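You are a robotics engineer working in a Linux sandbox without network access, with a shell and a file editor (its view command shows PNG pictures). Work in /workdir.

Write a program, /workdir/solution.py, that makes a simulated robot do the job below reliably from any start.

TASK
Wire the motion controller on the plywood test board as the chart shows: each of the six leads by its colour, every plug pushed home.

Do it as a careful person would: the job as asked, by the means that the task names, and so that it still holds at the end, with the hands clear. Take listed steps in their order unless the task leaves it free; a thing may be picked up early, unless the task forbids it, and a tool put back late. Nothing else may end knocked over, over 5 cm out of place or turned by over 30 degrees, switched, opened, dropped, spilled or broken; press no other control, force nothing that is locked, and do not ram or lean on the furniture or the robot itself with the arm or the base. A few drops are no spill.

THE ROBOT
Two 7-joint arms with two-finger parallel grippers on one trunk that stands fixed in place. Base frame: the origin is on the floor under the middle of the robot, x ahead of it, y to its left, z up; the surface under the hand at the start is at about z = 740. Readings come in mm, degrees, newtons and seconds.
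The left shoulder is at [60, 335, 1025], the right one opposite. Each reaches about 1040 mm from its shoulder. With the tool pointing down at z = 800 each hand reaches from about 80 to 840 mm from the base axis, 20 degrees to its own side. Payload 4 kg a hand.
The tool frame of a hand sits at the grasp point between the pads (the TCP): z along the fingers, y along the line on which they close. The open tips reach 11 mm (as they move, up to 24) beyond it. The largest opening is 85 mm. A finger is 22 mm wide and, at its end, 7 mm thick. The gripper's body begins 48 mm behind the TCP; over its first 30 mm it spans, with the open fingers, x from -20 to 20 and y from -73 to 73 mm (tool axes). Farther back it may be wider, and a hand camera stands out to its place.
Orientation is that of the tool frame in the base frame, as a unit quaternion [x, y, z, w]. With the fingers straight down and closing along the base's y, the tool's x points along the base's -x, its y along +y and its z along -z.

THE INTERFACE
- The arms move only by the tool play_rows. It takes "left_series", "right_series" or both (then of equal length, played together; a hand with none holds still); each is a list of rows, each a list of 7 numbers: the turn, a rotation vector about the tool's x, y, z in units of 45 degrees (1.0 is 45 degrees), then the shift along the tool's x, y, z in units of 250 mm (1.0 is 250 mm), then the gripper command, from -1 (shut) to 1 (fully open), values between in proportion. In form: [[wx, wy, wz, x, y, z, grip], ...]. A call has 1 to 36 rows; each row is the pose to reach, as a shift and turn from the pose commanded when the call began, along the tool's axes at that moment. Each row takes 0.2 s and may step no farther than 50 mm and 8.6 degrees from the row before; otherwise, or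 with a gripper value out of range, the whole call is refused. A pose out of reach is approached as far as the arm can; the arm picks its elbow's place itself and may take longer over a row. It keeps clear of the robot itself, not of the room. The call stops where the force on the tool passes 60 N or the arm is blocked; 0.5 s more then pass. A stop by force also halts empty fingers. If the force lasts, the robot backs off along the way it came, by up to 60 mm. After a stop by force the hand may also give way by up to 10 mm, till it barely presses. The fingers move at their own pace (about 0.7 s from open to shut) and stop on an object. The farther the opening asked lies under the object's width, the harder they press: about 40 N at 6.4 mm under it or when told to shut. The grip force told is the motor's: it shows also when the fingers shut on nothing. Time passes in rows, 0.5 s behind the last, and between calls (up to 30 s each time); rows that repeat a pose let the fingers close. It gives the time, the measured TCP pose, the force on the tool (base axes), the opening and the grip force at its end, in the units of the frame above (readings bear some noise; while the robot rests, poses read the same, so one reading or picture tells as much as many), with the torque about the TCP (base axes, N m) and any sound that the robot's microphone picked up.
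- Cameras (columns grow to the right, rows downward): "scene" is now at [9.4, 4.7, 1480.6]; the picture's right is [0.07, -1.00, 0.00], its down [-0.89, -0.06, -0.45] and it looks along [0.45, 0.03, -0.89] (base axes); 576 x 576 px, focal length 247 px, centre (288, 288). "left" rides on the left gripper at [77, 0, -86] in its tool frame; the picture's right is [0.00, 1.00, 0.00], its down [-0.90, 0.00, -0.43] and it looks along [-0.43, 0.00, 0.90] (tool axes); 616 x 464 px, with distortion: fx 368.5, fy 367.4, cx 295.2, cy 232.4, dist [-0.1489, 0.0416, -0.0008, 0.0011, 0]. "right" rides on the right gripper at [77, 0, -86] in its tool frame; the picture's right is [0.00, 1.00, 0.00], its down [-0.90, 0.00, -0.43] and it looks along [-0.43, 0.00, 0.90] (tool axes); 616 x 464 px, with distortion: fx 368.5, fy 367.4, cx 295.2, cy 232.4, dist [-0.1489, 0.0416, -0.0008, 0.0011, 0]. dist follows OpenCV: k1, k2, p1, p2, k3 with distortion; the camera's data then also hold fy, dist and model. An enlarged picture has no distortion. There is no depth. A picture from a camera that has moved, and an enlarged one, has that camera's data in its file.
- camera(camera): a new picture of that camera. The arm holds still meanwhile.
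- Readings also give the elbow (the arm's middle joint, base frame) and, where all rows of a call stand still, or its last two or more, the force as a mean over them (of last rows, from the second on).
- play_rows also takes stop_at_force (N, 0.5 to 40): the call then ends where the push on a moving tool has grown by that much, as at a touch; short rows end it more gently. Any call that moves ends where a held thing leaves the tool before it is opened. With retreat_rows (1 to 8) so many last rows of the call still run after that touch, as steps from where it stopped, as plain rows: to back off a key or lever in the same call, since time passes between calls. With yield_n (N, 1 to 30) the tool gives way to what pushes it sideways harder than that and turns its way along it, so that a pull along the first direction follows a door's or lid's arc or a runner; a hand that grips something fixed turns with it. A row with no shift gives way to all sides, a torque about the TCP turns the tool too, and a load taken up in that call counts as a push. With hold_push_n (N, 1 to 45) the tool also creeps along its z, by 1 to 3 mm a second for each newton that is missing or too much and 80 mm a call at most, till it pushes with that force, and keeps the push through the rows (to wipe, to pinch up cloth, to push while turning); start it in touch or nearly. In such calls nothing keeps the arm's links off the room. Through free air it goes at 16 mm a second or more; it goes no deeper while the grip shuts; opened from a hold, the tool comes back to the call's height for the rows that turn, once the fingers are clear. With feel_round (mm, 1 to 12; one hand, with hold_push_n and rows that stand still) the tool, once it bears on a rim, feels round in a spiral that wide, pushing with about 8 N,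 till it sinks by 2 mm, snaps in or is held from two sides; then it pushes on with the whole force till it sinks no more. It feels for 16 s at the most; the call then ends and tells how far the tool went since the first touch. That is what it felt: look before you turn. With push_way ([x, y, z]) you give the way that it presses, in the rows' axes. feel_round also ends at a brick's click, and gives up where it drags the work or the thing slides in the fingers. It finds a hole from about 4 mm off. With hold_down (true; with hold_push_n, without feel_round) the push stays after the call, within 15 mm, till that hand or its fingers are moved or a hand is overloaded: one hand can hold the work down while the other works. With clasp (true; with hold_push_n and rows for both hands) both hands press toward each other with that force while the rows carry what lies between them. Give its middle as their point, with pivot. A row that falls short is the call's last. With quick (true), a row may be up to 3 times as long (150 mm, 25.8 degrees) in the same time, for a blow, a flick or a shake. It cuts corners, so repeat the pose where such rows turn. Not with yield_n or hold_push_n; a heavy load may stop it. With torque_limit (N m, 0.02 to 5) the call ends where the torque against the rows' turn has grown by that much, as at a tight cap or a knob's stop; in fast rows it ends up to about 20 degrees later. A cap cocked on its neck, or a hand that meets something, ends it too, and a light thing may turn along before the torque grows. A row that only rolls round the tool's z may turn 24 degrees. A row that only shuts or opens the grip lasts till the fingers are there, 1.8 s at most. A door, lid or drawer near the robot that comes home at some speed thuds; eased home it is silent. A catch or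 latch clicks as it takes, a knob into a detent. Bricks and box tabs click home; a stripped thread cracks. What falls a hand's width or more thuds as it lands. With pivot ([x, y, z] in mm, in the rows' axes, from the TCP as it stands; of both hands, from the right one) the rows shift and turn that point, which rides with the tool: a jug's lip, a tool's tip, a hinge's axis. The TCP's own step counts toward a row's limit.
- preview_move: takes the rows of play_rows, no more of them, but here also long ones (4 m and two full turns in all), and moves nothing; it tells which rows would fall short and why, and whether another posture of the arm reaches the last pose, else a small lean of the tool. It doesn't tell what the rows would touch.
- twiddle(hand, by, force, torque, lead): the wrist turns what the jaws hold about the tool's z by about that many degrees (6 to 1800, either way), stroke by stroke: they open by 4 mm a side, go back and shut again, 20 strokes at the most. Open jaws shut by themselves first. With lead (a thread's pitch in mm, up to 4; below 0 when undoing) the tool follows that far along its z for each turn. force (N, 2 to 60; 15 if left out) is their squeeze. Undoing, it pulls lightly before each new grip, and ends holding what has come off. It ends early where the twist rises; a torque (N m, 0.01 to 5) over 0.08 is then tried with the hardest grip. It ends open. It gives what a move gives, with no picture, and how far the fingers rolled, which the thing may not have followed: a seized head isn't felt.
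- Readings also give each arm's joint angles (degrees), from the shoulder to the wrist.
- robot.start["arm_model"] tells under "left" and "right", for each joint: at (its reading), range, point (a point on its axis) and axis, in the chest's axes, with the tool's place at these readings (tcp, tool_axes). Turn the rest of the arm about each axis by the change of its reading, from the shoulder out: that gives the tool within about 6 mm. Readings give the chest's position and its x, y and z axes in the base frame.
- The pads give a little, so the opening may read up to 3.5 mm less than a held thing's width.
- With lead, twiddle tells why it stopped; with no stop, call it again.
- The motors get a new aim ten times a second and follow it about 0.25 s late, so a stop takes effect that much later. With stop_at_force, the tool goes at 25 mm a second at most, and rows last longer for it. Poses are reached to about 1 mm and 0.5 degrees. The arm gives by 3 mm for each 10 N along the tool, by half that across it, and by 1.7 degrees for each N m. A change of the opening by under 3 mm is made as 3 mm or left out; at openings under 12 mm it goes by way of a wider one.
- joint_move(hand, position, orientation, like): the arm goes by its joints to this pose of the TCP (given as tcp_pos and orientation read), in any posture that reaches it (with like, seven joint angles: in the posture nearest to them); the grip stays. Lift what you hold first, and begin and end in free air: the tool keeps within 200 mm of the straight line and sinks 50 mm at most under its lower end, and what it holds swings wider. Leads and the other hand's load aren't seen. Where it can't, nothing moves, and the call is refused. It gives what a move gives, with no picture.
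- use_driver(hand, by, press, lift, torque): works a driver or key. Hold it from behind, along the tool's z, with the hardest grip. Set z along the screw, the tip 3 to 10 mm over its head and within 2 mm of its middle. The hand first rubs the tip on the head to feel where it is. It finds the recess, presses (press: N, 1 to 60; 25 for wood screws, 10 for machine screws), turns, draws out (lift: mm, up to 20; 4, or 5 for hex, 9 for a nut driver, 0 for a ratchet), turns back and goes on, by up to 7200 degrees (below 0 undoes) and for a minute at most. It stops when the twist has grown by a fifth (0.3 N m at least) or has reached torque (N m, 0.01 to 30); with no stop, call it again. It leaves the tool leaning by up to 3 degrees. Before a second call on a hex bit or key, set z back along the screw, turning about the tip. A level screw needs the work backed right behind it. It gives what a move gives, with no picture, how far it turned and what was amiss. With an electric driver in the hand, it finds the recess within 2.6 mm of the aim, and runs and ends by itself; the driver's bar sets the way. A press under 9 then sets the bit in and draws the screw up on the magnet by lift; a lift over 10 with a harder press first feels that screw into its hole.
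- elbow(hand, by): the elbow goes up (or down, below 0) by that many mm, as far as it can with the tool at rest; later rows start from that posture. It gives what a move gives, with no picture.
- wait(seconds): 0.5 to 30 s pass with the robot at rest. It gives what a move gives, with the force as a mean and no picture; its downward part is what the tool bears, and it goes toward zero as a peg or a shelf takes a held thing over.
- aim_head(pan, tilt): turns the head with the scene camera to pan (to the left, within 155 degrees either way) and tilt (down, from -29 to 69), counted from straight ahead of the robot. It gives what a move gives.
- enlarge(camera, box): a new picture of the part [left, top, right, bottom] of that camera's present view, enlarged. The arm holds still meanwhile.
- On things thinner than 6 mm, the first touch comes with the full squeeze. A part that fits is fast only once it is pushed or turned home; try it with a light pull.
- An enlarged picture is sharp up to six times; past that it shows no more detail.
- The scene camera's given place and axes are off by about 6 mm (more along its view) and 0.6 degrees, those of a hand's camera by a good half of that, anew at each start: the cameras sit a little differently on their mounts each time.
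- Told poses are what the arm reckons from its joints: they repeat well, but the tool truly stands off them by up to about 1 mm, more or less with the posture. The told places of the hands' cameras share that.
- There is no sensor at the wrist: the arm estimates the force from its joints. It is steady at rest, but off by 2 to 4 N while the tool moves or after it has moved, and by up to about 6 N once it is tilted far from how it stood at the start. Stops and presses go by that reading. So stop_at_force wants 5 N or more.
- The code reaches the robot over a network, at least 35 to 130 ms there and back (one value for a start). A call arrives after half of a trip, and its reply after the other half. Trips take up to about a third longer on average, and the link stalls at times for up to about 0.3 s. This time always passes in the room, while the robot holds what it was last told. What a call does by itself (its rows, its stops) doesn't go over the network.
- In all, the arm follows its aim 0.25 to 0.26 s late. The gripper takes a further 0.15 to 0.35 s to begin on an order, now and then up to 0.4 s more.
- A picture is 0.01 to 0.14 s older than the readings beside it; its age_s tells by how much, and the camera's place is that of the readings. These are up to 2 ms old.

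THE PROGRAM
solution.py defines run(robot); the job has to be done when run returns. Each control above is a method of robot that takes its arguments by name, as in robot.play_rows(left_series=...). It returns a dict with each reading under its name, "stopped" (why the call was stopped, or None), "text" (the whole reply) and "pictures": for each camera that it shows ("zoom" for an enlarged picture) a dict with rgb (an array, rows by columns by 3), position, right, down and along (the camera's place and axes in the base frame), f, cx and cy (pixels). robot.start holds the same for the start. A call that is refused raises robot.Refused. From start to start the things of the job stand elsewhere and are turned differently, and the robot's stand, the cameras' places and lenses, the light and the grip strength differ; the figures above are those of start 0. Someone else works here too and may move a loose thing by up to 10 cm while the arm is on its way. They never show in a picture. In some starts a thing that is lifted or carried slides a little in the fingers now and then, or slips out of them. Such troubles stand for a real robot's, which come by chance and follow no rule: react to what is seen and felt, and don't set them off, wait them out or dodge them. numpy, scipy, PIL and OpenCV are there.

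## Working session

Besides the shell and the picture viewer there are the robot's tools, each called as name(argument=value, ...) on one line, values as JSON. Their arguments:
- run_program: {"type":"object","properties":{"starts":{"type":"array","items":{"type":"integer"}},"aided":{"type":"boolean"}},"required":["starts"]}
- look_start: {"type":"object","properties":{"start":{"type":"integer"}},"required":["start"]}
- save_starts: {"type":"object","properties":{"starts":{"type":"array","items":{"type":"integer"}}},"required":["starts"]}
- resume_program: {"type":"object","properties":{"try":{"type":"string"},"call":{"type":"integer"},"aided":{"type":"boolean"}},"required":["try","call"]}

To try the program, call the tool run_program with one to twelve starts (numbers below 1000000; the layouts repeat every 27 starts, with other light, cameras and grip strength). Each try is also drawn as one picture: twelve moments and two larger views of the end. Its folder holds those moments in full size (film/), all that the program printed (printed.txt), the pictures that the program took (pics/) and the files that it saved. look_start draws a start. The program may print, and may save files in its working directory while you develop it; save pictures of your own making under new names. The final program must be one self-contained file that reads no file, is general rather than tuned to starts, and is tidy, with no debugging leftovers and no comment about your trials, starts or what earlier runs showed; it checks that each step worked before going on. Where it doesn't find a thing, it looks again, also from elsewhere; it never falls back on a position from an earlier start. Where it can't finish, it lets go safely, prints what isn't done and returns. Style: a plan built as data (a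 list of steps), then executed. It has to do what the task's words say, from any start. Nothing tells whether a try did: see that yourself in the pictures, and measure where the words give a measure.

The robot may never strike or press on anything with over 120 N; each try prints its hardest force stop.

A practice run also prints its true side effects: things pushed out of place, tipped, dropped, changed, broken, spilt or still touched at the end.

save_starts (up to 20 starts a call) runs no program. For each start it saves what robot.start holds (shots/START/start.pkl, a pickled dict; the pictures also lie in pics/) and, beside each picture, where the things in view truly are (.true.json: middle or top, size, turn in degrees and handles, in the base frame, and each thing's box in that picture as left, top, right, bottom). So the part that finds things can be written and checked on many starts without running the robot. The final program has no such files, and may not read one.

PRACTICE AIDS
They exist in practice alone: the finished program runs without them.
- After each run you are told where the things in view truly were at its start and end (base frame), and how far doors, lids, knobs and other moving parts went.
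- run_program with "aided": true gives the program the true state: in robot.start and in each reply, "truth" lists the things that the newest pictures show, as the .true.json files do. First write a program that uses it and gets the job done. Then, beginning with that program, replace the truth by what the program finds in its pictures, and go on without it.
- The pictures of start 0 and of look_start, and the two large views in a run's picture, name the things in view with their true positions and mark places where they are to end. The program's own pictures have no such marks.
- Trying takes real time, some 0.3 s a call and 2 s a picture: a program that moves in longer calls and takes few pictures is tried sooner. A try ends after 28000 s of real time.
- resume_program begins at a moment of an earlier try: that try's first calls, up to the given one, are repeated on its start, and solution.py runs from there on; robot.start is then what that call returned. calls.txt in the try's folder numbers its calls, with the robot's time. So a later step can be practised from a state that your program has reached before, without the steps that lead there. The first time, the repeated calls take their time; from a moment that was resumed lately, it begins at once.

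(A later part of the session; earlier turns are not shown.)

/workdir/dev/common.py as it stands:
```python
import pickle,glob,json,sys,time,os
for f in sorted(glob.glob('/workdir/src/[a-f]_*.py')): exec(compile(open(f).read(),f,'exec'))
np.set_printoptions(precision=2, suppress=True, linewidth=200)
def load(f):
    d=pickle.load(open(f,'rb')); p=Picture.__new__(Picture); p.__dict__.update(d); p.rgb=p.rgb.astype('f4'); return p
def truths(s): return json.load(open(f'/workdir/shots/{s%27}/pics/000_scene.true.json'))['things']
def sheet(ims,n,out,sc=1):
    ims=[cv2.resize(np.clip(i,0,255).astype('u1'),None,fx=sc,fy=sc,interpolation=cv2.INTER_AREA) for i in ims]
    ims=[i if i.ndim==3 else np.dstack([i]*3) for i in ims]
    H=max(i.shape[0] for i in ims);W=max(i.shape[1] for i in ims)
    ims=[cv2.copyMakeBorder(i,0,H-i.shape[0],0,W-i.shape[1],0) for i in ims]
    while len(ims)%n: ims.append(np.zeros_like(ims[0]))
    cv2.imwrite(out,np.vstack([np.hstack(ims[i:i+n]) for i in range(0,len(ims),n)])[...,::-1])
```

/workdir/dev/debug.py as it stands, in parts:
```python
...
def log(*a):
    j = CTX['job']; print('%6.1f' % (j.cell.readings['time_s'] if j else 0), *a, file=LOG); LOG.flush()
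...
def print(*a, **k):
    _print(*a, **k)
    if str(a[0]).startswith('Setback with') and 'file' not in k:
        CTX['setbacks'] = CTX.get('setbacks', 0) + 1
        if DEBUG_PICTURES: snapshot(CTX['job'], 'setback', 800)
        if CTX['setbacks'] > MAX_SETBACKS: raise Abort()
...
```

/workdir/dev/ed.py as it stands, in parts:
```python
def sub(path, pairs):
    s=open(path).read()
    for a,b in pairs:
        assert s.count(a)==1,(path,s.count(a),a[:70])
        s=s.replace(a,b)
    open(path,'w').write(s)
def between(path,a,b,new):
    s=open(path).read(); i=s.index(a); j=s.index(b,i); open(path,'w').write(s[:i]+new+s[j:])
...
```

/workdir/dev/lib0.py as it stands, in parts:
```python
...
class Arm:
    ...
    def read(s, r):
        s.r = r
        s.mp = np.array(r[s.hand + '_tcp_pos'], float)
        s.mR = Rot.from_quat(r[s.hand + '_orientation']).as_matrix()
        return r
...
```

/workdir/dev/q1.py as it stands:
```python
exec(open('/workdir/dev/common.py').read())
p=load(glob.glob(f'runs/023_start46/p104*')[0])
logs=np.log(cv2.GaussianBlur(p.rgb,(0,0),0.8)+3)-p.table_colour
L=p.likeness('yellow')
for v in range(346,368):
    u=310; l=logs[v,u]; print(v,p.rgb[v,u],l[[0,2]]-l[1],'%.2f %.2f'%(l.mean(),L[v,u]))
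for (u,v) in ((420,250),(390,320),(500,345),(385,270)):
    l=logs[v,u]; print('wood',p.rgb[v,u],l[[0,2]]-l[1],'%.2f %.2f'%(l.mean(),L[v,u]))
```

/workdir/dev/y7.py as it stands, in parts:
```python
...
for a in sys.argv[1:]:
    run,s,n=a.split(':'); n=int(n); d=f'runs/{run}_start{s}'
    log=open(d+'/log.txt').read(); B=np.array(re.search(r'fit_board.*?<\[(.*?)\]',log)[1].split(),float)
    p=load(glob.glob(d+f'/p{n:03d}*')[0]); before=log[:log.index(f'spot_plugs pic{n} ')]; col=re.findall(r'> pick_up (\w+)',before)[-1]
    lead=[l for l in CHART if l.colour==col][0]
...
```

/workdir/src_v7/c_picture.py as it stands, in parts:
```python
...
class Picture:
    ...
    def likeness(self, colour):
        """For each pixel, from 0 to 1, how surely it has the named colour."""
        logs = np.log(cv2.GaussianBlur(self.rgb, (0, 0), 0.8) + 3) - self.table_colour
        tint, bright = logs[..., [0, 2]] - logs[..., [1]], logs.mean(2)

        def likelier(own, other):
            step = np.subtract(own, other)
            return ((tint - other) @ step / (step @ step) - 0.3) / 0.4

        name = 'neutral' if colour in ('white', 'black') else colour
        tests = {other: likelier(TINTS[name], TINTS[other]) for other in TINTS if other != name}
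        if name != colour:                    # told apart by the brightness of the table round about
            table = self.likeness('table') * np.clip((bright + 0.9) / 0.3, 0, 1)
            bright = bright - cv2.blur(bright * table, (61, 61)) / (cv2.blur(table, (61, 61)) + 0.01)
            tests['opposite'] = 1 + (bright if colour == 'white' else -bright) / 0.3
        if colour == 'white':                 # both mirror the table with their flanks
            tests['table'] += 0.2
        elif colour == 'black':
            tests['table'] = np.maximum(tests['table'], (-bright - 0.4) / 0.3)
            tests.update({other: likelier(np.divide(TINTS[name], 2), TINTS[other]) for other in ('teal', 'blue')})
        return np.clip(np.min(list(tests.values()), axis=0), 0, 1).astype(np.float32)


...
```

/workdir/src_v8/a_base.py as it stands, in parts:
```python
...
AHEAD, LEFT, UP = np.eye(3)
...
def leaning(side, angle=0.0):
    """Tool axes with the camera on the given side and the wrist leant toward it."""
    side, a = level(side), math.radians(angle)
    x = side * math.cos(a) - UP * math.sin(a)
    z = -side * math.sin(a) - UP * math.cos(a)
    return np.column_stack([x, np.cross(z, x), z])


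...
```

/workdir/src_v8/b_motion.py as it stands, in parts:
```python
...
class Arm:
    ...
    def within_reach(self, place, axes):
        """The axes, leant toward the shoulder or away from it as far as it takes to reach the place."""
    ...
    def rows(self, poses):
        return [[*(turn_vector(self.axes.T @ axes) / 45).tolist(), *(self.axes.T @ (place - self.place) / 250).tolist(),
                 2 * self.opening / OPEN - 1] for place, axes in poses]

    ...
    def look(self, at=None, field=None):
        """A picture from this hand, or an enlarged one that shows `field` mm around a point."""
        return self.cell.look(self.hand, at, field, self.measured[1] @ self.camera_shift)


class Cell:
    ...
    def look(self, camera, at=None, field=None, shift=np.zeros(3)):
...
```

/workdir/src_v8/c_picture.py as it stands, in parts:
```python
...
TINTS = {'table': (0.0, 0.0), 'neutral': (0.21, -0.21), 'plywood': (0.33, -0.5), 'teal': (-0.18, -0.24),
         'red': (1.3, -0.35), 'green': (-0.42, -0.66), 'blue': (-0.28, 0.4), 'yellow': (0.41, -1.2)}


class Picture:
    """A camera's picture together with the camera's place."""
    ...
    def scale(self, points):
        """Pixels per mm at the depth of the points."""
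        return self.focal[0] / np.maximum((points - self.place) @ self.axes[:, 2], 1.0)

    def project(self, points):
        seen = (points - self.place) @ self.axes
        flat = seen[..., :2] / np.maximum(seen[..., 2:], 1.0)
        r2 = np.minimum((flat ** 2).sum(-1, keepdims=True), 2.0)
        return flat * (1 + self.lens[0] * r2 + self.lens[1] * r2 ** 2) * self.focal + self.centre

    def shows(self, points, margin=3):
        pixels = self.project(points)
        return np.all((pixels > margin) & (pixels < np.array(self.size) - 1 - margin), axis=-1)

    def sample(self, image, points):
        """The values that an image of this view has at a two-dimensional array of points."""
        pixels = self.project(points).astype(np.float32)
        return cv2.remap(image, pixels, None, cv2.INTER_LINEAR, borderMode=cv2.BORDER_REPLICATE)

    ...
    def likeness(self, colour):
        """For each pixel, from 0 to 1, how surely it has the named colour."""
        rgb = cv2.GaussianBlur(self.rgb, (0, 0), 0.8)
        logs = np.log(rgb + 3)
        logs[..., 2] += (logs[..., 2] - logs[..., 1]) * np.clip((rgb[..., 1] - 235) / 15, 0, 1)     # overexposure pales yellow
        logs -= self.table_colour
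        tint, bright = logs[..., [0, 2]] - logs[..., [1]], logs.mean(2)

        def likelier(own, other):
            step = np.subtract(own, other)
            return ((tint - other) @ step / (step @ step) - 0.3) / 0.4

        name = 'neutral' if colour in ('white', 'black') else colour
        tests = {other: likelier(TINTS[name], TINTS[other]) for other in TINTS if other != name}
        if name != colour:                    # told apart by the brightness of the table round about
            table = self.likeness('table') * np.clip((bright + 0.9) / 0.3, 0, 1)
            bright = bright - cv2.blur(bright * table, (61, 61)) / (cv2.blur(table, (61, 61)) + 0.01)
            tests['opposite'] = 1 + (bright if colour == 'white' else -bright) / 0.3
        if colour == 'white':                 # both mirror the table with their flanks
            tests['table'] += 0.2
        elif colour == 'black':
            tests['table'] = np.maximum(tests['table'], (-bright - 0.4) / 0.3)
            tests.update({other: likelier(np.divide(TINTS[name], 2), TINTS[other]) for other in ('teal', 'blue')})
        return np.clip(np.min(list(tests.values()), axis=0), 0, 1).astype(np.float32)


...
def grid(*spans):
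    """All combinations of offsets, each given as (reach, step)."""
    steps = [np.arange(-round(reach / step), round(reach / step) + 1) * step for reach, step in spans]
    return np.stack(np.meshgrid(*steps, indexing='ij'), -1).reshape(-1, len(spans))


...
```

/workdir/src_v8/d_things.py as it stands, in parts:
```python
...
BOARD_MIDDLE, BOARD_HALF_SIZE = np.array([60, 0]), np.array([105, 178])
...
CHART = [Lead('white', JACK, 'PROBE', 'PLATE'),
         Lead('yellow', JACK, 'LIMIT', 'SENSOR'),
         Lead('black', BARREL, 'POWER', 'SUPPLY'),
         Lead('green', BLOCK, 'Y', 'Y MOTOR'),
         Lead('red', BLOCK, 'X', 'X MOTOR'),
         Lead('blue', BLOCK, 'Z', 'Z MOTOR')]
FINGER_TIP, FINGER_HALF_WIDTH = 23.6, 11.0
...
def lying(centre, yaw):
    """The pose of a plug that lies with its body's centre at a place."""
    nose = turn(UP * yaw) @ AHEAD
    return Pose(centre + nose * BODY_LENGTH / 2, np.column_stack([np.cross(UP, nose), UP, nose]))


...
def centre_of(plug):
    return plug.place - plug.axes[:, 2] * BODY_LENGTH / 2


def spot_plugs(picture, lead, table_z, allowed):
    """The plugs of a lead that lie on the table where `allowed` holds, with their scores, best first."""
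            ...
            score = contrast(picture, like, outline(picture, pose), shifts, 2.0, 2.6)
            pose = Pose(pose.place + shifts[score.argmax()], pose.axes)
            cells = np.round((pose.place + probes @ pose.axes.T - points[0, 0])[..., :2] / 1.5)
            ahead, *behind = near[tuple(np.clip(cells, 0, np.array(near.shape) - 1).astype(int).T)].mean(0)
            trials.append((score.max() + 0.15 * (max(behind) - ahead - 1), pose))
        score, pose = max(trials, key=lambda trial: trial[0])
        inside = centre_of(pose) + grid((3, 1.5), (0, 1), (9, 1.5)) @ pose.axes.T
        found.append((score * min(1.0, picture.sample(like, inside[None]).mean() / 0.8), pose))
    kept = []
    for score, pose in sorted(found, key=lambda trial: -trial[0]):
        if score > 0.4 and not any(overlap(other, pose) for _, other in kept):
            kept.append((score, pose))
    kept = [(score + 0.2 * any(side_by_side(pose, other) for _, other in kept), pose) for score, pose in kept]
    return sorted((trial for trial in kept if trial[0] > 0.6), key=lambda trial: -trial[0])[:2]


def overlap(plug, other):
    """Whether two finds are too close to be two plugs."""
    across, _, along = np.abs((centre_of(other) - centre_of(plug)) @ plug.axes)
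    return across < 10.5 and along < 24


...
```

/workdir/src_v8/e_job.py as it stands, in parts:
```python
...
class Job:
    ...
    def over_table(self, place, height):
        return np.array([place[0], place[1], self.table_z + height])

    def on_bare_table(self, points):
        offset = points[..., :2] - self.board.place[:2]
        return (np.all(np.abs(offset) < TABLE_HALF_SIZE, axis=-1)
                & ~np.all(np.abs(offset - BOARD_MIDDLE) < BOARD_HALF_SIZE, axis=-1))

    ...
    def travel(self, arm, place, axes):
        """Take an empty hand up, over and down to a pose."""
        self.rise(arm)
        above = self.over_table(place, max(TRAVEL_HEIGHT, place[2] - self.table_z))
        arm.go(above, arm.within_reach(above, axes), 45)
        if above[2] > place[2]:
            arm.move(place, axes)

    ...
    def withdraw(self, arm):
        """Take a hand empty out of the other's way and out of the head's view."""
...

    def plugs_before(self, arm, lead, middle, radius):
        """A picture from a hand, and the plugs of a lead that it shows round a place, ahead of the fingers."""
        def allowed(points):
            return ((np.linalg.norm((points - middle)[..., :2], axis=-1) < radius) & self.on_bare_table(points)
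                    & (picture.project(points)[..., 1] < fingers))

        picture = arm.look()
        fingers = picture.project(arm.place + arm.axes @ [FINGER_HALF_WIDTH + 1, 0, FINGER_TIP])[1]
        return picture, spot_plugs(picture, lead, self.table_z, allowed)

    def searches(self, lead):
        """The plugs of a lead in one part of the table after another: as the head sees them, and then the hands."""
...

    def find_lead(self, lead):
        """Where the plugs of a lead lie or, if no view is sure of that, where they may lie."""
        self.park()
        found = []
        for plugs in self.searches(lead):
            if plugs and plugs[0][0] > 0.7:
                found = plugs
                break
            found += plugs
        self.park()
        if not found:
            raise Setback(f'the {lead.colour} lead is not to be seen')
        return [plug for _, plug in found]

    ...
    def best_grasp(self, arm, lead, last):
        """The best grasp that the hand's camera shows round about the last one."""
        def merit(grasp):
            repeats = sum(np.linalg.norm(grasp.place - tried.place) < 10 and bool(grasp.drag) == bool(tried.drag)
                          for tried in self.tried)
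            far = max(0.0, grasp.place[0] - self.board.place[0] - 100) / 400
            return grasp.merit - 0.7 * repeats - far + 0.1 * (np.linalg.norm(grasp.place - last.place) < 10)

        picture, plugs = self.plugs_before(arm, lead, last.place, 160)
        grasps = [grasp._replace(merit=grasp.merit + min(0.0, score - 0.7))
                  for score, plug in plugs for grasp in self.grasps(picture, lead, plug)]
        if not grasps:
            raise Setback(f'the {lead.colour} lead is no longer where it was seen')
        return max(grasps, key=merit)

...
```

View /workdir/out/a.png

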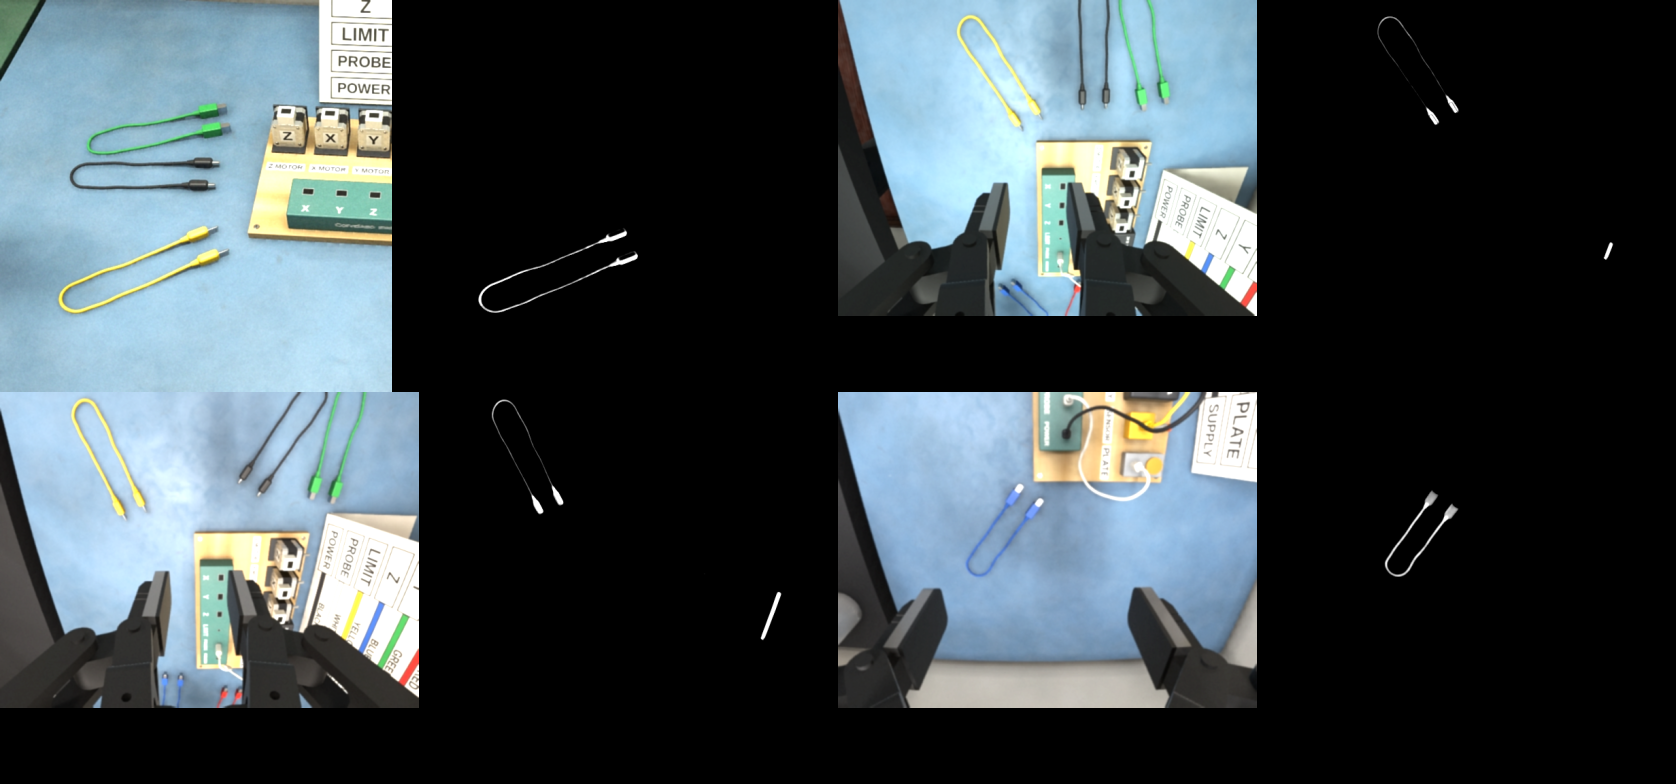

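```bash
cd /workdir; cat > dev/q5.py <<'E'
exec(open('/workdir/dev/common.py').read())
p=load(glob.glob(f'runs/034_start109/p034*')[0])
print(np.exp(p.table_colour))
rgb=cv2.GaussianBlur(p.rgb,(0,0),0.8)
logs=np.log(rgb+3)-p.table_colour
L=p.likeness('yellow')
for v in range(364,392,1):
    u=305; l=logs[v,u]; print(v,p.rgb[v,u],l[[0,2]]-l[1],'%.2f %.2f'%(l.mean(),L[v,u]))
for (u,v) in ((400,330),(390,270),(500,348),(395,200)):
    l=logs[v,u]; print('wood',p.rgb[v,u],l[[0,2]]-l[1],'%.2f %.2f'%(l.mean(),L[v,u]))
sheet([p.rgb[300:420,240:400],L[300:420,240:400]*255],2,'out/a.png',5)
E
python3 dev/q5.py; grep -n "spot_plugs" runs/034_start176/log.txt | sed -n 1,20p | cut -c1-200
```

```text
[117.88 143.51 156.84]
364 [119. 146. 162.] [-0.    0.01] 0.04 0.00
365 [120. 147. 163.] [0.   0.01] 0.05 0.00
366 [120. 146. 163.] [0.01 0.01] 0.04 0.00
367 [120. 144. 159.] [ 0.03 -0.01] 0.03 0.00
368 [122. 140. 145.] [ 0.07 -0.1 ] 0.03 0.00
369 [142. 153. 131.] [ 0.12 -0.26] 0.08 0.00
370 [187. 191. 130.] [ 0.17 -0.46] 0.18 0.00
371 [216. 216. 122.] [ 0.19 -0.63] 0.25 0.00
372 [223. 223. 113.] [ 0.2  -0.73] 0.27 0.00
373 [223. 223. 110.] [ 0.2  -0.76] 0.27 0.13
374 [224. 223. 112.] [ 0.2  -0.75] 0.27 0.09
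375 [226. 224. 118.] [ 0.2  -0.71] 0.29 0.00
376 [225. 223. 125.] [ 0.2  -0.66] 0.31 0.00
377 [227. 226. 132.] [ 0.21 -0.64] 0.32 0.00
378 [230. 226. 129.] [ 0.22 -0.68] 0.30 0.00
379 [227. 218. 107.] [ 0.24 -0.8 ] 0.23 0.26
380 [219. 201.  78.] [ 0.28 -0.98] 0.10 0.94
381 [200. 177.  53.] [ 0.31 -1.2 ] -0.09 1.00
382 [166. 144.  34.] [ 0.33 -1.41] -0.34 1.00
383 [128. 109.  20.] [ 0.34 -1.55] -0.60 1.00
384 [105.  90.  18.] [ 0.34 -1.48] -0.76 1.00
385 [97. 84. 25.] [ 0.33 -1.22] -0.78 1.00
386 [92. 82. 32.] [ 0.3  -0.95] -0.74 0.81
387 [84. 79. 42.] [ 0.25 -0.66] -0.70 0.00
388 [74. 75. 56.] [ 0.18 -0.37] -0.65 0.00
389 [71. 79. 76.] [ 0.1  -0.15] -0.55 0.00
390 [ 78.  93. 100.] [ 0.04 -0.04] -0.42 0.00
391 [ 86. 105. 116.] [0. 0.] -0.30 0.00
wood [213. 180. 114.] [ 0.36 -0.54] 0.19 0.00
wood [226. 212. 154.] [ 0.26 -0.4 ] 0.35 0.00
wood [202. 169. 113.] [ 0.37 -0.49] 0.12 0.00
wood [127. 121. 100.] [ 0.24 -0.27] -0.13 0.00
16:  54.4     spot_plugs pic5 -> []
17:  54.4     spot_plugs pic6 -> [[0.9509477 <[ 696.5 -248.6  744.8] z[-18.  54.   0.] x[-54. -18.   0.]>] [0.89640135 <[ 734.  -232.1  744.8] z[-18.  54.   0.] x[-54. -18.   0.]>]]
21:  60.9     spot_plugs pic7 -> [[0.9610813 <[ 703.  -257.2  744.8] z[-29.  50.   0.] x[-50. -29.   0.]>] [0.9589937 <[ 739.  -240.7  744.8] z[-29.  50.   0.] x[-50. -29.   0.]>]]
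76: 226.7     spot_plugs pic34 -> [[0.93727297 <[413.5 263.6 744.8] z[ 18. -54.   0.] x[54. 18. -0.]>] [0.91298443 <[376.  248.6 744.8] z[ 18. -54.   0.] x[54. 18. -0.]>]]
77: 226.7     spot_plugs pic35 -> []
78: 226.7     spot_plugs pic36 -> [[0.7289197 <[376.  248.6 744.8] z[ 18. -54.   0.] x[54. 18. -0.]>] [0.70347345 <[413.5 263.6 744.8] z[ 18. -54.   0.] x[54. 18. -0.]>]]
79: 226.7     spot_plugs pic37 -> [[0.8907358 <[413.5 263.6 744.8] z[ 18. -54.   0.] x[54. 18. -0.]>] [0.87155473 <[376.  248.6 744.8] z[ 18. -54.   0.] x[54. 18. -0.]>]]
80: 226.7     spot_plugs pic38 -> []
81: 226.7     spot_plugs pic39 -> []
82: 226.7     spot_plugs pic40 -> []
83: 231.9     spot_plugs pic41 -> []
84: 234.1     spot_plugs pic42 -> []
85: 236.8     spot_plugs pic43 -> []
87: 241.5     spot_plugs pic44 -> []
88: 243.6     spot_plugs pic45 -> []
103: 247.7     spot_plugs pic49 -> [[0.9387195 <[413.5 263.6 744.8] z[ 18. -54.   0.] x[54. 18. -0.]>] [0.8928513 <[376.  248.6 744.8] z[ 18. -54.   0.] x[54. 18. -0.]>]]
108: 255.1     spot_plugs pic51 -> [[0.9820098 <[388.  244.1 744.8] z[ 18. -54.   0.] x[54. 18. -0.]>] [0.94551 <[425.5 257.6 744.8] z[ 18. -54.   0.] x[54. 18. -0.]>]]
163: 399.1     spot_plugs pic80 -> [[0.9348547 <[583.  308.2 744.8] z[-29. -50.   0.] x[ 50. -29.   0.]>] [0.933053 <[617.5 287.2 744.8] z[-29. -50.   0.] x[ 50. -29.   0.]>]]
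168: 407.6     spot_plugs pic82 -> [[0.9787884 <[595.  299.2 744.8] z[-29. -50.   0.] x[ 50. -29.   0.]>] [0.9674904 <[628.  278.2 744.8] z[-29. -50.   0.] x[ 50. -29.   0.]>]]
217: 543.0     spot_plugs pic107 -> [[0.8328679 <[709.6 290.1 745.8] z[ -6. -57.   0.] x[57. -6.  0.]>] [0.8274095 <[748.6 282.6 745.8] z[ -6. -57.   0.] x[57. -6.  0.]>]]
```

View /workdir/out/a.png

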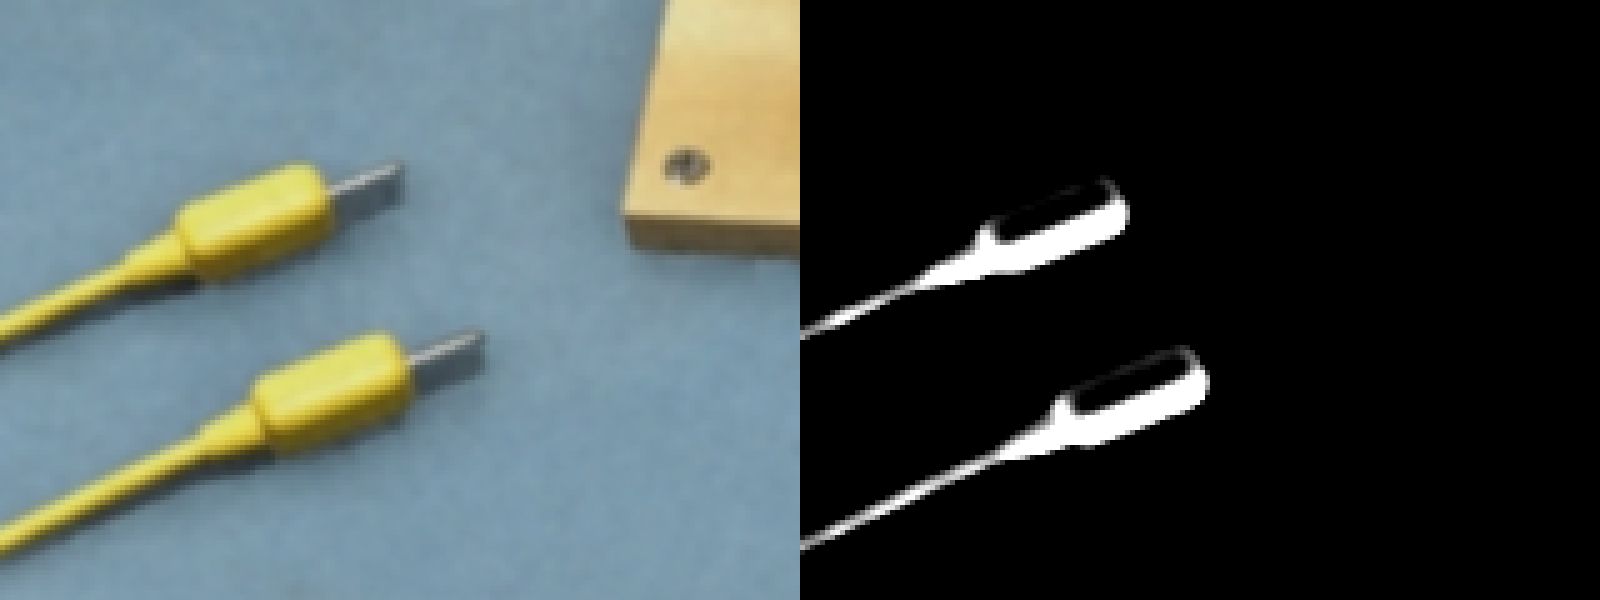

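```bash
cd /workdir; cat dev/sp.py | head -60; cat dev/sp2.py | head -40; ls runs | cut -d_ -f1 | uniq -c | tail -16; ls shots | wc -l; python3 -c "
import json;print(json.load(open('shots/109/pics/000_scene.true.json'))['things'][:3])"; df -h /workdir | tail -1
```

```text
"""regression of spot_plugs on stored pictures: usage sp.py part parts"""
exec(open('/workdir/dev/common.py').read())
import re
src=open('src/d_things.py').read(); src=src[src.index('def spot_plugs'):src.index('def side_by')].replace('score > 0.6','score > 0.3').replace('trial[0] > 0.6','trial[0] > 0.3').replace('[:2]\n','[:4]\n')
V={'old':src,'new':open('/tmp/newspot.py').read()} 
F={}
for k,v in V.items(): g=dict(globals()); exec(v,g); F[k]=g['spot_plugs']
jobs=[]
for d in sorted(glob.glob('runs/02[01]_*'))+sorted(glob.glob('runs/018_*')):
    log=open(d+'/log.txt').read(); B=np.array(re.search(r'fit_board.*?<\[(.*?)\]',log)[1].split(),float); seen={}
    for m in re.finditer(r'spot_plugs pic(\d+) ',log):
        before=log[:m.start()]; col=re.findall(r'> pick_up (\w+)',before)[-1]
        again=len(re.findall('< pick_up None',before[before.index('> pick_up '+col):]))>0
        if col!='black' and (again or int(m[1])%4==0): jobs.append((d,int(m[1]),col,B,again))
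out=[]
for d,n,col,B,again in jobs[int(sys.argv[1])::int(sys.argv[2])]:
    p=load(glob.glob(d+f'/p{n:03d}*')[0]); lead=[l for l in CHART if l.colour==col][0]
    bare=lambda pts: ~np.all(np.abs(pts[...,:2]-B[:2]-BOARD_MIDDLE)<BOARD_HALF_SIZE,axis=-1)
    al=(lambda pts: bare(pts)&(p.project(pts)[...,1] < p.project(p.tool[0]+p.tool[1]@[12,0,FINGER_TIP])[1])&(np.linalg.norm((pts-p.tool[0])[...,:2],axis=-1)<160)) if hasattr(p,'tool') else bare
    T=[np.array(t['centre']) for t in p.truth if t['name']==col+' plug']
    for k,f in F.items():
        for sc,q in f(p,lead,B[2]-42,al):
            e=min([np.linalg.norm((centre_of(q)+2.3*q.axes[:,2]-t)[:2]) for t in T] or [-1])
            out.append((k,d,n,col,hasattr(p,'tool'),again,sc,e,centre_of(q),q.axes[:,2]))
pickle.dump(out,open(f'/tmp/sp{sys.argv[1]}.pkl','wb')); print(len(jobs))
import pickle,numpy as np
R=pickle.load(open('/tmp/sp0.pkl','rb'))+pickle.load(open('/tmp/sp1.pkl','rb'))
for hand in (False,True):
  for k in ('old','new'):
    r=[x for x in R if x[0]==k and x[4]==hand]
    t=sorted([x for x in r if 0<=x[7]<(6 if hand else 14)],key=lambda x:x[6]); f=sorted([x for x in r if x[7]>=(6 if hand else 14)],key=lambda x:-x[6])
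    print('hand' if hand else 'scene',k,len(t),'true: pct',np.round(np.percentile([x[6] for x in t],[0,5,25,50]),2),'err',np.round(np.percentile([x[7] for x in t],[50,95]),1))
    print('   low true',[(x[1][5:].replace('_start',':'),x[2],x[3][0],round(float(x[6]),2)) for x in t[:7]])
    print('   high false',[(x[1][5:].replace('_start',':'),x[2],x[3][0],round(float(x[6]),2),round(x[7])) for x in f[:9]])
      6 014
      8 015
      1 016
      8 017
     10 018
      1 019
     10 020
      4 021
      4 022
     10 023
      1 029
      1 030
      1 031
      1 032
      1 033
     10 034
127
[{'name': 'red lead', 'centre': [669.0, -305.0, 743.0], 'corners': [[700.0, -227.0, 747.0], [661.0, -222.0, 747.0], [644.0, -369.0, 742.0], [671.0, -377.0, 742.0]], 'top_z': 747.0, 'box': [331, 292, 367, 303]}, {'name': 'red plug', 'centre': [664.0, -200.0, 747.0], 'size': [15.0, 14.0, 48.0], 'yaw': -95.0, 'tilt': 90, 'foot_top_z': [740.0, 755.0], 'box': [320, 297, 331, 301]}, {'name': 'red plug', 'centre': [703.0, -206.0, 747.0], 'size': [15.0, 14.0, 48.0], 'yaw': -88.0, 'tilt': 90, 'foot_top_z': [740.0, 755.0], 'box': [320, 290, 331, 295]}]
/dev/vda        252G   21G   61G  26% /
```

```bash
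cd /workdir; cat > dev/q6.py <<'E'
"""collect lying-plug pictures (spot_plugs pics) with truth, one or two per start/colour/camera"""
exec(open('/workdir/dev/common.py').read())
import re
out=[]
for d in sorted(glob.glob('runs/0[1-3][0-9]_*')):
    if not os.path.exists(d+'/log.txt') or int(d[5:8])<14: continue
    log=open(d+'/log.txt').read(); m=re.search(r'fit_board.*?<\[(.*?)\]',log)
    if not m: continue
    B=np.array(m[1].split(),float)
    for m in re.finditer(r'spot_plugs pic(\d+) ',log):
        before=log[:m.start()]; c=re.findall(r'> pick_up (\w+)',before)
        if not c: continue
        col=c[-1]; n=int(m[1]); f=glob.glob(d+f'/p{n:03d}*')
        if not f: continue
        dd=pickle.load(open(f[0],'rb')); p=Picture.__new__(Picture); p.__dict__.update(dd)
        T=[t for t in p.truth if t['name']==col+' plug' and t['centre'][2]<752 and p.shows(np.array(t['centre']),25)]
        if T: out.append((f[0],col,B,T,hasattr(p,'tool')))
pickle.dump(out,open('out/lying.pkl','wb')); print(len(out))
E
python3 dev/q6.py
cat > dev/q7.py <<'E'
exec(open('/workdir/dev/common.py').read())
J=pickle.load(open('out/lying.pkl','rb')); seen=set(); rows=[]
for f,col,B,T,hand in J:
    s=int(f.split('start')[1].split('/')[0]); k=(s,col,f.split('_')[-1])
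    if k in seen: continue
    seen.add(k); p=load(f); L=p.likeness(col); rgb=cv2.GaussianBlur(p.rgb,(0,0),0.8)
    for t in T:
        c=np.array(t['centre'],float)+[0,0,6]; pts=(c+grid((2,1),(2,1),(0,1)))[None]
        v=p.sample(rgb,pts)[0].mean(0); l=np.log(v+3)-p.table_colour
        rows.append((col,hand,f,*(l[[0,2]]-l[1]),l.mean(),p.sample(L,pts).mean(),v))
pickle.dump(rows,open('/tmp/rows.pkl','wb'))
for col in ('yellow','red','green','blue','white'):
    r=sorted([x for x in rows if x[0]==col],key=lambda x:x[6]); print(col,len(r),'median',np.median([x[3:7] for x in r],0))
    for x in r[:8]: print('   ',x[2][5:],np.array(x[3:7]),np.round(x[7]))
E
python3 dev/q7.py
```

```text
947
yellow 159 median [ 0.37 -1.25 -0.02  1.  ]
    014_start5/p043_scene.pkl [ 0.04 -0.06  0.02  0.  ] [101. 121. 133.]
    014_start5/p043_scene.pkl [ 0.02 -0.01 -0.04  0.  ] [ 92. 113. 130.]
    018_start6/p034_scene.pkl [ 0.02 -0.04  0.01  0.  ] [ 87. 108. 125.]
    018_start6/p034_scene.pkl [-0.   -0.01  0.04  0.  ] [ 88. 110. 133.]
    023_start16/p034_scene.pkl [ 0.04 -0.04 -0.34  0.  ] [ 92. 109. 123.]
    023_start17/p034_scene.pkl [ 0.05 -0.05 -0.02  0.  ] [ 93. 114. 132.]
    023_start17/p034_scene.pkl [ 0.02 -0.02 -0.02  0.  ] [ 90. 114. 136.]
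    023_start21/p036_scene.pkl [-0.01  0.01  0.01  0.  ] [ 84. 109. 126.]
red 162 median [ 1.26 -0.24 -0.47  1.  ]
    018_start6/p121_scene.pkl [ 0.02  0.   -0.25  0.  ] [65. 81. 99.]
    018_start6/p121_scene.pkl [-0.02  0.01 -0.14  0.  ] [ 72.  92. 113.]
    020_start9/p302_left.pkl [ 0.22 -0.19 -1.09  0.  ] [29. 28. 26.]
    023_start21/p249_scene.pkl [-0.01  0.01 -0.16  0.  ] [ 71.  91. 106.]
    023_start21/p249_scene.pkl [-0.02  0.01 -0.07  0.  ] [ 77. 101. 118.]
    034_start109/p226_left.pkl [ 0.15 -0.15 -1.38  0.  ] [27. 30. 29.]
    034_start128/p142_left.pkl [ 0.07 -0.04 -1.14  0.  ] [27. 29. 33.]
    034_start158/p148_scene.pkl [ 0.21 -0.13 -0.13  0.  ] [ 88. 133. 160.]
green 153 median [-0.55 -0.73 -0.35  1.  ]
    014_start3/p078_scene.pkl [-0.04 -0.05 -0.39  0.  ] [62. 76. 79.]
    014_start5/p134_scene.pkl [-0.03  0.02 -0.07  0.  ] [ 86. 111. 132.]
    023_start21/p218_scene.pkl [-0.04 -0.03 -0.39  0.  ] [55. 74. 83.]
    023_start21/p218_scene.pkl [-0.02 -0.01 -0.17  0.  ] [ 70.  92. 105.]
    034_start168/p102_scene.pkl [-0.05  0.01 -0.18  0.  ] [ 78. 107. 133.]
    034_start168/p102_scene.pkl [-0.05  0.02 -0.15  0.  ] [ 79. 110. 137.]
    034_start176/p107_scene.pkl [-0.03 -0.01 -0.3   0.  ] [ 81.  98. 109.]
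    034_start176/p107_scene.pkl [-0.02 -0.   -0.18  0.  ] [ 93. 112. 124.]
blue 156 median [-0.19  0.38 -0.28  1.  ]
    023_start21/p282_scene.pkl [ 0.03 -0.01 -0.06  0.  ] [ 82. 102. 116.]
    023_start21/p282_scene.pkl [0.01 0.01 0.02 0.  ] [ 87. 110. 127.]
    034_start134/p172_left.pkl [ 0.17 -0.15 -1.08  0.  ] [26. 26. 25.]
    034_start158/p190_scene.pkl [ 0.13 -0.07 -0.06  0.  ] [ 88. 143. 182.]
    034_start158/p190_scene.pkl [ 0.1  -0.05 -0.1   0.  ] [ 82. 138. 181.]
    034_start158/p199_right.pkl [0.04 0.18 0.42 0.  ] [130. 145. 185.]
    034_start176/p192_scene.pkl [ 0.    0.02 -0.19  0.  ] [ 92. 108. 123.]
    034_start176/p192_scene.pkl [-0.    0.02 -0.33  0.  ] [ 79.  94. 107.]
white 163 median [ 0.22 -0.21  0.33  1.  ]
    014_start3/p006_scene.pkl [ 0.   -0.   -0.29  0.  ] [70. 82. 90.]
    014_start3/p006_scene.pkl [-0.03  0.   -0.27  0.  ] [70. 84. 93.]
    014_start5/p006_scene.pkl [-0.04  0.03 -0.07  0.  ] [ 85. 111. 133.]
    014_start5/p006_scene.pkl [-0.04  0.02 -0.09  0.  ] [ 84. 109. 130.]
    014_start9/p006_scene.pkl [-0.01  0.   -0.25  0.  ] [ 70.  89. 106.]
    014_start9/p006_scene.pkl [-0.    0.01 -0.26  0.  ] [ 70.  88. 106.]
    018_start6/p006_scene.pkl [-0.    0.01 -0.17  0.  ] [ 70.  89. 109.]
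    018_start6/p006_scene.pkl [-0.04  0.01 -0.11  0.  ] [ 73.  96. 118.]
```

```bash
cd /workdir; cat > dev/q8.py <<'E'
exec(open('/workdir/dev/common.py').read())
import re
src=open('src/d_things.py').read(); src=src[src.index('def spot_plugs'):src.index('def overlap')].replace("    kept = []\n","    print([(round(float(s),2),np.round(centre_of(q)[:2])) for s,q in found], 'blob',blob.max())\n    kept = []\n"); exec(src)
for a in sys.argv[1:]:
    run,s,n=a.split(':'); n=int(n); d=f'runs/{run}_start{s}'
    log=open(d+'/log.txt').read(); B=np.array(re.search(r'fit_board.*?<\[(.*?)\]',log)[1].split(),float)
    p=load(glob.glob(d+f'/p{n:03d}*')[0]); before=log[:log.index(f'spot_plugs pic{n} ')]; col=re.findall(r'> pick_up (\w+)',before)[-1]
    lead=[l for l in CHART if l.colour==col][0]
    bare=lambda pts: ~np.all(np.abs(pts[...,:2]-B[:2]-BOARD_MIDDLE)<BOARD_HALF_SIZE,axis=-1)
    if hasattr(p,'tool'): al=lambda pts: bare(pts)&(p.project(pts)[...,1] < p.project(p.tool[0]+p.tool[1]@[12,0,FINGER_TIP])[1])&(np.linalg.norm((pts-p.tool[0])[...,:2],axis=-1)<400)
    else: al=bare
    print(a,col,[t['centre'] for t in p.truth if t['name']==col+' plug'], np.round(p.place), [round(float(p.scale(np.array(t['centre']))),2) for t in p.truth if t['name']==col+' plug'])
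    spot_plugs(p,lead,B[2]-42,al)
E
python3 dev/q8.py 034:176:4{1,2,3} 034:137:19{3,4} 034:109:4{1,2,3}; grep -c "TEST BLIND" runs/034*/log.txt
```

```text
034:176:41 yellow [[384.0, 249.0, 746.0], [421.0, 264.0, 746.0]] [ 522.  597. 1161.] [0.7, 0.71]
[] blob 0.020654796
034:176:42 yellow [[384.0, 249.0, 746.0], [421.0, 264.0, 746.0]] [ 522.  364. 1162.] [0.87, 0.88]
[(0.58, array([376., 250.])), (0.53, array([414., 266.])), (0.44, array([378., 254.])), (0.37, array([410., 273.])), (0.44, array([414., 262.]))] blob 0.19630337
034:176:43 yellow [[384.0, 249.0, 746.0], [421.0, 264.0, 746.0]] [ 521.  135. 1162.] [1.13, 1.15]
[] blob 0.0
034:137:193 blue [[479.0, -77.0, 747.0], [511.0, -101.0, 747.0]] [ 521. -177. 1158.] [1.13, 1.1]
[(0.05, array([ 484., -123.]))] blob 0.22470346
034:137:194 blue [[479.0, -77.0, 747.0], [511.0, -101.0, 747.0]] [ 521.   24. 1157.] [0.89, 0.87]
[(0.52, array([ 507., -105.])), (0.44, array([474., -82.])), (0.52, array([ 507., -105.])), (0.44, array([474., -82.])), (0.35, array([ 504., -111.])), (0.03, array([ 390., -206.]))] blob 0.24850145
034:109:41 yellow [[527.0, 243.0, 746.0], [562.0, 264.0, 746.0]] [ 570.  600. 1162.] [0.7, 0.71]
[] blob 0.00059562374
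034:109:42 yellow [[527.0, 243.0, 746.0], [562.0, 264.0, 746.0]] [ 570.  368. 1163.] [0.86, 0.87]
[(0.4, array([526., 249.])), (0.39, array([561., 270.])), (0.33, array([561., 272.])), (0.38, array([526., 250.]))] blob 0.22745946
034:109:43 yellow [[527.0, 243.0, 746.0], [562.0, 264.0, 746.0]] [ 570.  138. 1163.] [1.11, 1.14]
[] blob 0.0008696983
runs/034_start109/log.txt:4
runs/034_start128/log.txt:2
runs/034_start134/log.txt:2
runs/034_start137/log.txt:2
runs/034_start155/log.txt:1
runs/034_start158/log.txt:2
runs/034_start168/log.txt:1
runs/034_start176/log.txt:2
runs/034_start179/log.txt:1
runs/034_start46/log.txt:1
```

```bash
cd /workdir; python3 dev/q1.py | sed -n 1,30p; cat > dev/q9.py <<'E'
"""palest yellow in the saved starts' scene pictures and in the recorded close pictures"""
exec(open('/workdir/dev/common.py').read())
J=pickle.load(open('out/lying.pkl','rb')); seen=set(); rows=[]
for f,col,B,T,hand in J:
    if col!='yellow': continue
    s=int(f.split('start')[1].split('/')[0]); k=(s,col,f.split('_')[-1])
    if k in seen: continue
    seen.add(k); p=load(f); rgb=cv2.GaussianBlur(p.rgb,(0,0),0.8); logs=np.log(rgb+3)-p.table_colour
    tint=logs[...,[0,2]]-logs[...,[1]]; green=-(tint@[0.81,0.58]); m=((green>0.1)&(tint[...,0]>0.1)&(tint[...,1]<-0.35)).astype('u1')
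    box=np.zeros_like(m)
    for t in T: cv2.circle(box,tuple(int(v) for v in p.project(np.array(t['centre'],float))),int(30*p.scale(np.array(t['centre'],float))),1,-1)
    m=cv2.erode(m*box,np.ones((5,5)))>0
    if m.sum()<10: rows.append((f,0,0,0,0,0)); continue
    q=np.percentile(tint[m][:,1],80); mm=m&(tint[...,1]>=q)
    rows.append((f,*tint[mm].mean(0),logs[mm].mean(),m.sum(),np.round(rgb[mm].mean(0))))
for x in sorted(rows,key=lambda x:-x[2])[:22]: print(x[0][5:],np.array(x[1:4]),x[4:])
E
python3 dev/q9.py
```

```text
346 [141. 159. 159.] [ 0.09 -0.18] 0.05 0.00
347 [170. 179. 140.] [ 0.15 -0.39] 0.12 0.00
348 [223. 224. 139.] [ 0.19 -0.59] 0.22 0.00
349 [250. 247. 131.] [ 0.21 -0.73] 0.27 0.88
350 [254. 250. 126.] [ 0.21 -0.8 ] 0.28 1.00
351 [254. 250. 127.] [ 0.21 -0.8 ] 0.29 1.00
352 [254. 250. 131.] [ 0.21 -0.77] 0.30 1.00
353 [254. 250. 138.] [ 0.21 -0.72] 0.31 1.00
354 [254. 252. 149.] [ 0.21 -0.68] 0.33 1.00
355 [255. 251. 149.] [ 0.22 -0.7 ] 0.32 1.00
356 [254. 242. 125.] [ 0.25 -0.81] 0.25 1.00
357 [247. 226.  93.] [ 0.28 -0.99] 0.13 0.94
358 [227. 199.  65.] [ 0.32 -1.18] -0.05 1.00
359 [188. 161.  43.] [ 0.34 -1.37] -0.30 1.00
360 [140. 117.  23.] [ 0.36 -1.49] -0.57 1.00
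361 [121. 103.  27.] [ 0.35 -1.35] -0.67 1.00
362 [117. 102.  39.] [ 0.32 -1.04] -0.64 1.00
363 [108.  99.  52.] [ 0.28 -0.72] -0.58 0.02
364 [94. 93. 70.] [ 0.2  -0.42] -0.52 0.00
365 [ 91. 100.  98.] [ 0.12 -0.18] -0.42 0.00
366 [ 99. 115. 128.] [ 0.06 -0.06] -0.29 0.00
367 [105. 126. 145.] [ 0.02 -0.02] -0.20 0.00
wood [252. 226. 165.] [ 0.3  -0.45] 0.33 0.00
wood [239. 199. 130.] [ 0.38 -0.56] 0.20 0.00
wood [218. 180. 122.] [ 0.38 -0.52] 0.12 0.00
wood [255. 234. 176.] [ 0.28 -0.43] 0.37 0.00
034_start137/p041_left.pkl [0 0 0] (0, 0)
034_start176/p041_left.pkl [0 0 0] (0, 0)
034_start109/p034_scene.pkl [ 0.21 -0.67  0.3 ] (np.int64(721), array([227., 224., 124.], dtype=float32))
023_start46/p104_scene.pkl [ 0.22 -0.72  0.31] (np.int64(688), array([254., 249., 139.], dtype=float32))
034_start137/p034_scene.pkl [ 0.2  -0.79  0.29] (np.int64(849), array([254., 254., 133.], dtype=float32))
034_start179/p034_scene.pkl [ 0.13 -0.8   0.25] (np.int64(764), array([253., 246., 118.], dtype=float32))
023_start32/p032_scene.pkl [ 0.28 -0.9   0.43] (np.int64(795), array([237., 213.,  99.], dtype=float32))
034_start176/p034_scene.pkl [ 0.26 -0.92  0.31] (np.int64(718), array([250., 227.,  99.], dtype=float32))
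034_start109/p041_left.pkl [ 0.27 -0.92  0.42] (np.int64(110), array([252., 246., 109.], dtype=float32))
034_start168/p036_scene.pkl [ 0.32 -0.97  0.31] (np.int64(663), array([228., 217.,  99.], dtype=float32))
020_start14/p131_scene.pkl [ 0.24 -0.98  0.28] (np.int64(845), array([253., 243., 105.], dtype=float32))
034_start128/p041_scene.pkl [ 0.22 -1.    0.27] (np.int64(756), array([252., 239., 100.], dtype=float32))
034_start158/p049_left.pkl [ 0.24 -1.02  0.3 ] (np.int64(123), array([250., 222.,  85.], dtype=float32))
018_start20/p034_scene.pkl [ 0.35 -1.11  0.33] (np.int64(782), array([209., 185.,  73.], dtype=float32))
034_start155/p032_scene.pkl [ 0.33 -1.11  0.35] (np.int64(768), array([245., 219.,  88.], dtype=float32))
014_start3/p025_left.pkl [ 0.38 -1.13  0.14] (np.int64(2035), array([179., 154.,  54.], dtype=float32))
017_start7/p032_scene.pkl [ 0.34 -1.13  0.22] (np.int64(826), array([226., 202.,  73.], dtype=float32))
023_start23/p043_left.pkl [ 0.38 -1.14  0.11] (np.int64(2177), array([189., 154.,  55.], dtype=float32))
014_start5/p043_scene.pkl [ 0.35 -1.14  0.26] (np.int64(740), array([231., 203.,  74.], dtype=float32))
023_start17/p034_scene.pkl [ 0.34 -1.15  0.25] (np.int64(862), array([219., 198.,  74.], dtype=float32))
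018_start6/p035_left.pkl [ 0.39 -1.15  0.27] (np.int64(1704), array([161., 134.,  48.], dtype=float32))
023_start16/p034_scene.pkl [ 0.26 -1.15  0.13] (np.int64(638), array([249., 238.,  86.], dtype=float32))
```

```bash
cd /workdir; cat > /tmp/e.py <<'E'
exec(open('/workdir/dev/ed.py').read())
sub(C,[("""'yellow': (0.41, -1.2)}
""","""'yellow': (0.41, -1.2)}
GLARING_YELLOW = (0.2, -0.72)         # strong light pales it
"""),
("""        rgb = cv2.GaussianBlur(self.rgb, (0, 0), 0.8)
        logs = np.log(rgb + 3)
        logs[..., 2] += (logs[..., 2] - logs[..., 1]) * np.clip((rgb[..., 1] - 235) / 15, 0, 1)     # overexposure pales yellow
        logs -= self.table_colour
""","""        logs = np.log(cv2.GaussianBlur(self.rgb, (0, 0), 0.8) + 3) - self.table_colour
"""),
("""        return np.clip(np.min(list(tests.values()), axis=0), 0, 1).astype(np.float32)
""","""        like = np.min(list(tests.values()), axis=0)
        if colour == 'yellow':
            like = np.maximum(like, np.min([bright / 0.12, *(likelier(GLARING_YELLOW, TINTS[other]) for other in tests)], axis=0))
        return np.clip(like, 0, 1).astype(np.float32)
""")])
between(J,"    def plugs_before(","    def find_lead(",'''    def plugs_before(self, arm, picture, lead, middle, radius):
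        """The plugs of a lead that a hand's picture shows round a place, ahead of the fingers."""
        def allowed(points):
            return ((np.linalg.norm((points - middle)[..., :2], axis=-1) < radius) & self.on_bare_table(points)
                    & (picture.project(points)[..., 1] < fingers))

        fingers = picture.project(arm.place + arm.axes @ [FINGER_HALF_WIDTH + 1, 0, FINGER_TIP])[1]
        return spot_plugs(picture, lead, self.table_z, allowed)

    def searches(self, lead):
        """The plugs of a lead in one part of the table after another: as the head sees them, and then the hands."""
        for offset in ((20, 260), (20, -260), (-200, 0), (-150, 400), (-150, -400), (250, 400), (250, -400)):
            picture = self.cell.look('scene', self.over_table(self.board.place + [*offset, 0], 0), 520)
            yield spot_plugs(picture, lead, self.table_z, self.on_bare_table)
        for arm, asides in zip(self.arms, ((210, 420, 0), (-340, -160, -470))):
            for aside in asides:
                place = self.over_table(self.board.place + [-40, aside, 0], 340)
                self.travel(arm, place, arm.within_reach(place, leaning(LEFT)))
                for ahead in (-110, 160):
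                    middle = self.over_table(place + [ahead, 40, 0], 0)
                    yield self.plugs_before(arm, arm.look(middle, 300), lead, middle, 300)
            self.withdraw(arm)

''')
sub(J,[("""        picture, plugs = self.plugs_before(arm, lead, last.place, 160)
        grasps = [grasp._replace(merit=grasp.merit + min(0.0, score - 0.7))
                  for score, plug in plugs for grasp in self.grasps(picture, lead, plug)]
""","""        picture = arm.look()
        grasps = [grasp._replace(merit=grasp.merit + min(0.0, score - 0.7))
                  for score, plug in self.plugs_before(arm, picture, lead, last.place, 160)
                  for grasp in self.grasps(picture, lead, plug)]
""")])
E
cat dev/ed.py; python3 /tmp/e.py; sed -n '/def plugs_before/,/def find_lead/p' src/e_job.py | head -40
```

```text
def sub(path, pairs):
    s=open(path).read()
    for a,b in pairs:
        assert s.count(a)==1,(path,s.count(a),a[:70])
        s=s.replace(a,b)
    open(path,'w').write(s)
def between(path,a,b,new):
    s=open(path).read(); i=s.index(a); j=s.index(b,i); open(path,'w').write(s[:i]+new+s[j:])
A,B,C,D,J,G=['/workdir/'+x for x in ('src/a_base.py','src/b_motion.py','src/c_picture.py','src/d_things.py','src/e_job.py','dev/debug.py')]
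    def plugs_before(self, arm, picture, lead, middle, radius):
        """The plugs of a lead that a hand's picture shows round a place, ahead of the fingers."""
        def allowed(points):
            return ((np.linalg.norm((points - middle)[..., :2], axis=-1) < radius) & self.on_bare_table(points)
                    & (picture.project(points)[..., 1] < fingers))

        fingers = picture.project(arm.place + arm.axes @ [FINGER_HALF_WIDTH + 1, 0, FINGER_TIP])[1]
        return spot_plugs(picture, lead, self.table_z, allowed)

    def searches(self, lead):
        """The plugs of a lead in one part of the table after another: as the head sees them, and then the hands."""
        for offset in ((20, 260), (20, -260), (-200, 0), (-150, 400), (-150, -400), (250, 400), (250, -400)):
            picture = self.cell.look('scene', self.over_table(self.board.place + [*offset, 0], 0), 520)
            yield spot_plugs(picture, lead, self.table_z, self.on_bare_table)
        for arm, asides in zip(self.arms, ((210, 420, 0), (-340, -160, -470))):
            for aside in asides:
                place = self.over_table(self.board.place + [-40, aside, 0], 340)
                self.travel(arm, place, arm.within_reach(place, leaning(LEFT)))
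                for ahead in (-110, 160):
                    middle = self.over_table(place + [ahead, 40, 0], 0)
                    yield self.plugs_before(arm, arm.look(middle, 300), lead, middle, 300)
            self.withdraw(arm)

    def find_lead(self, lead):
```

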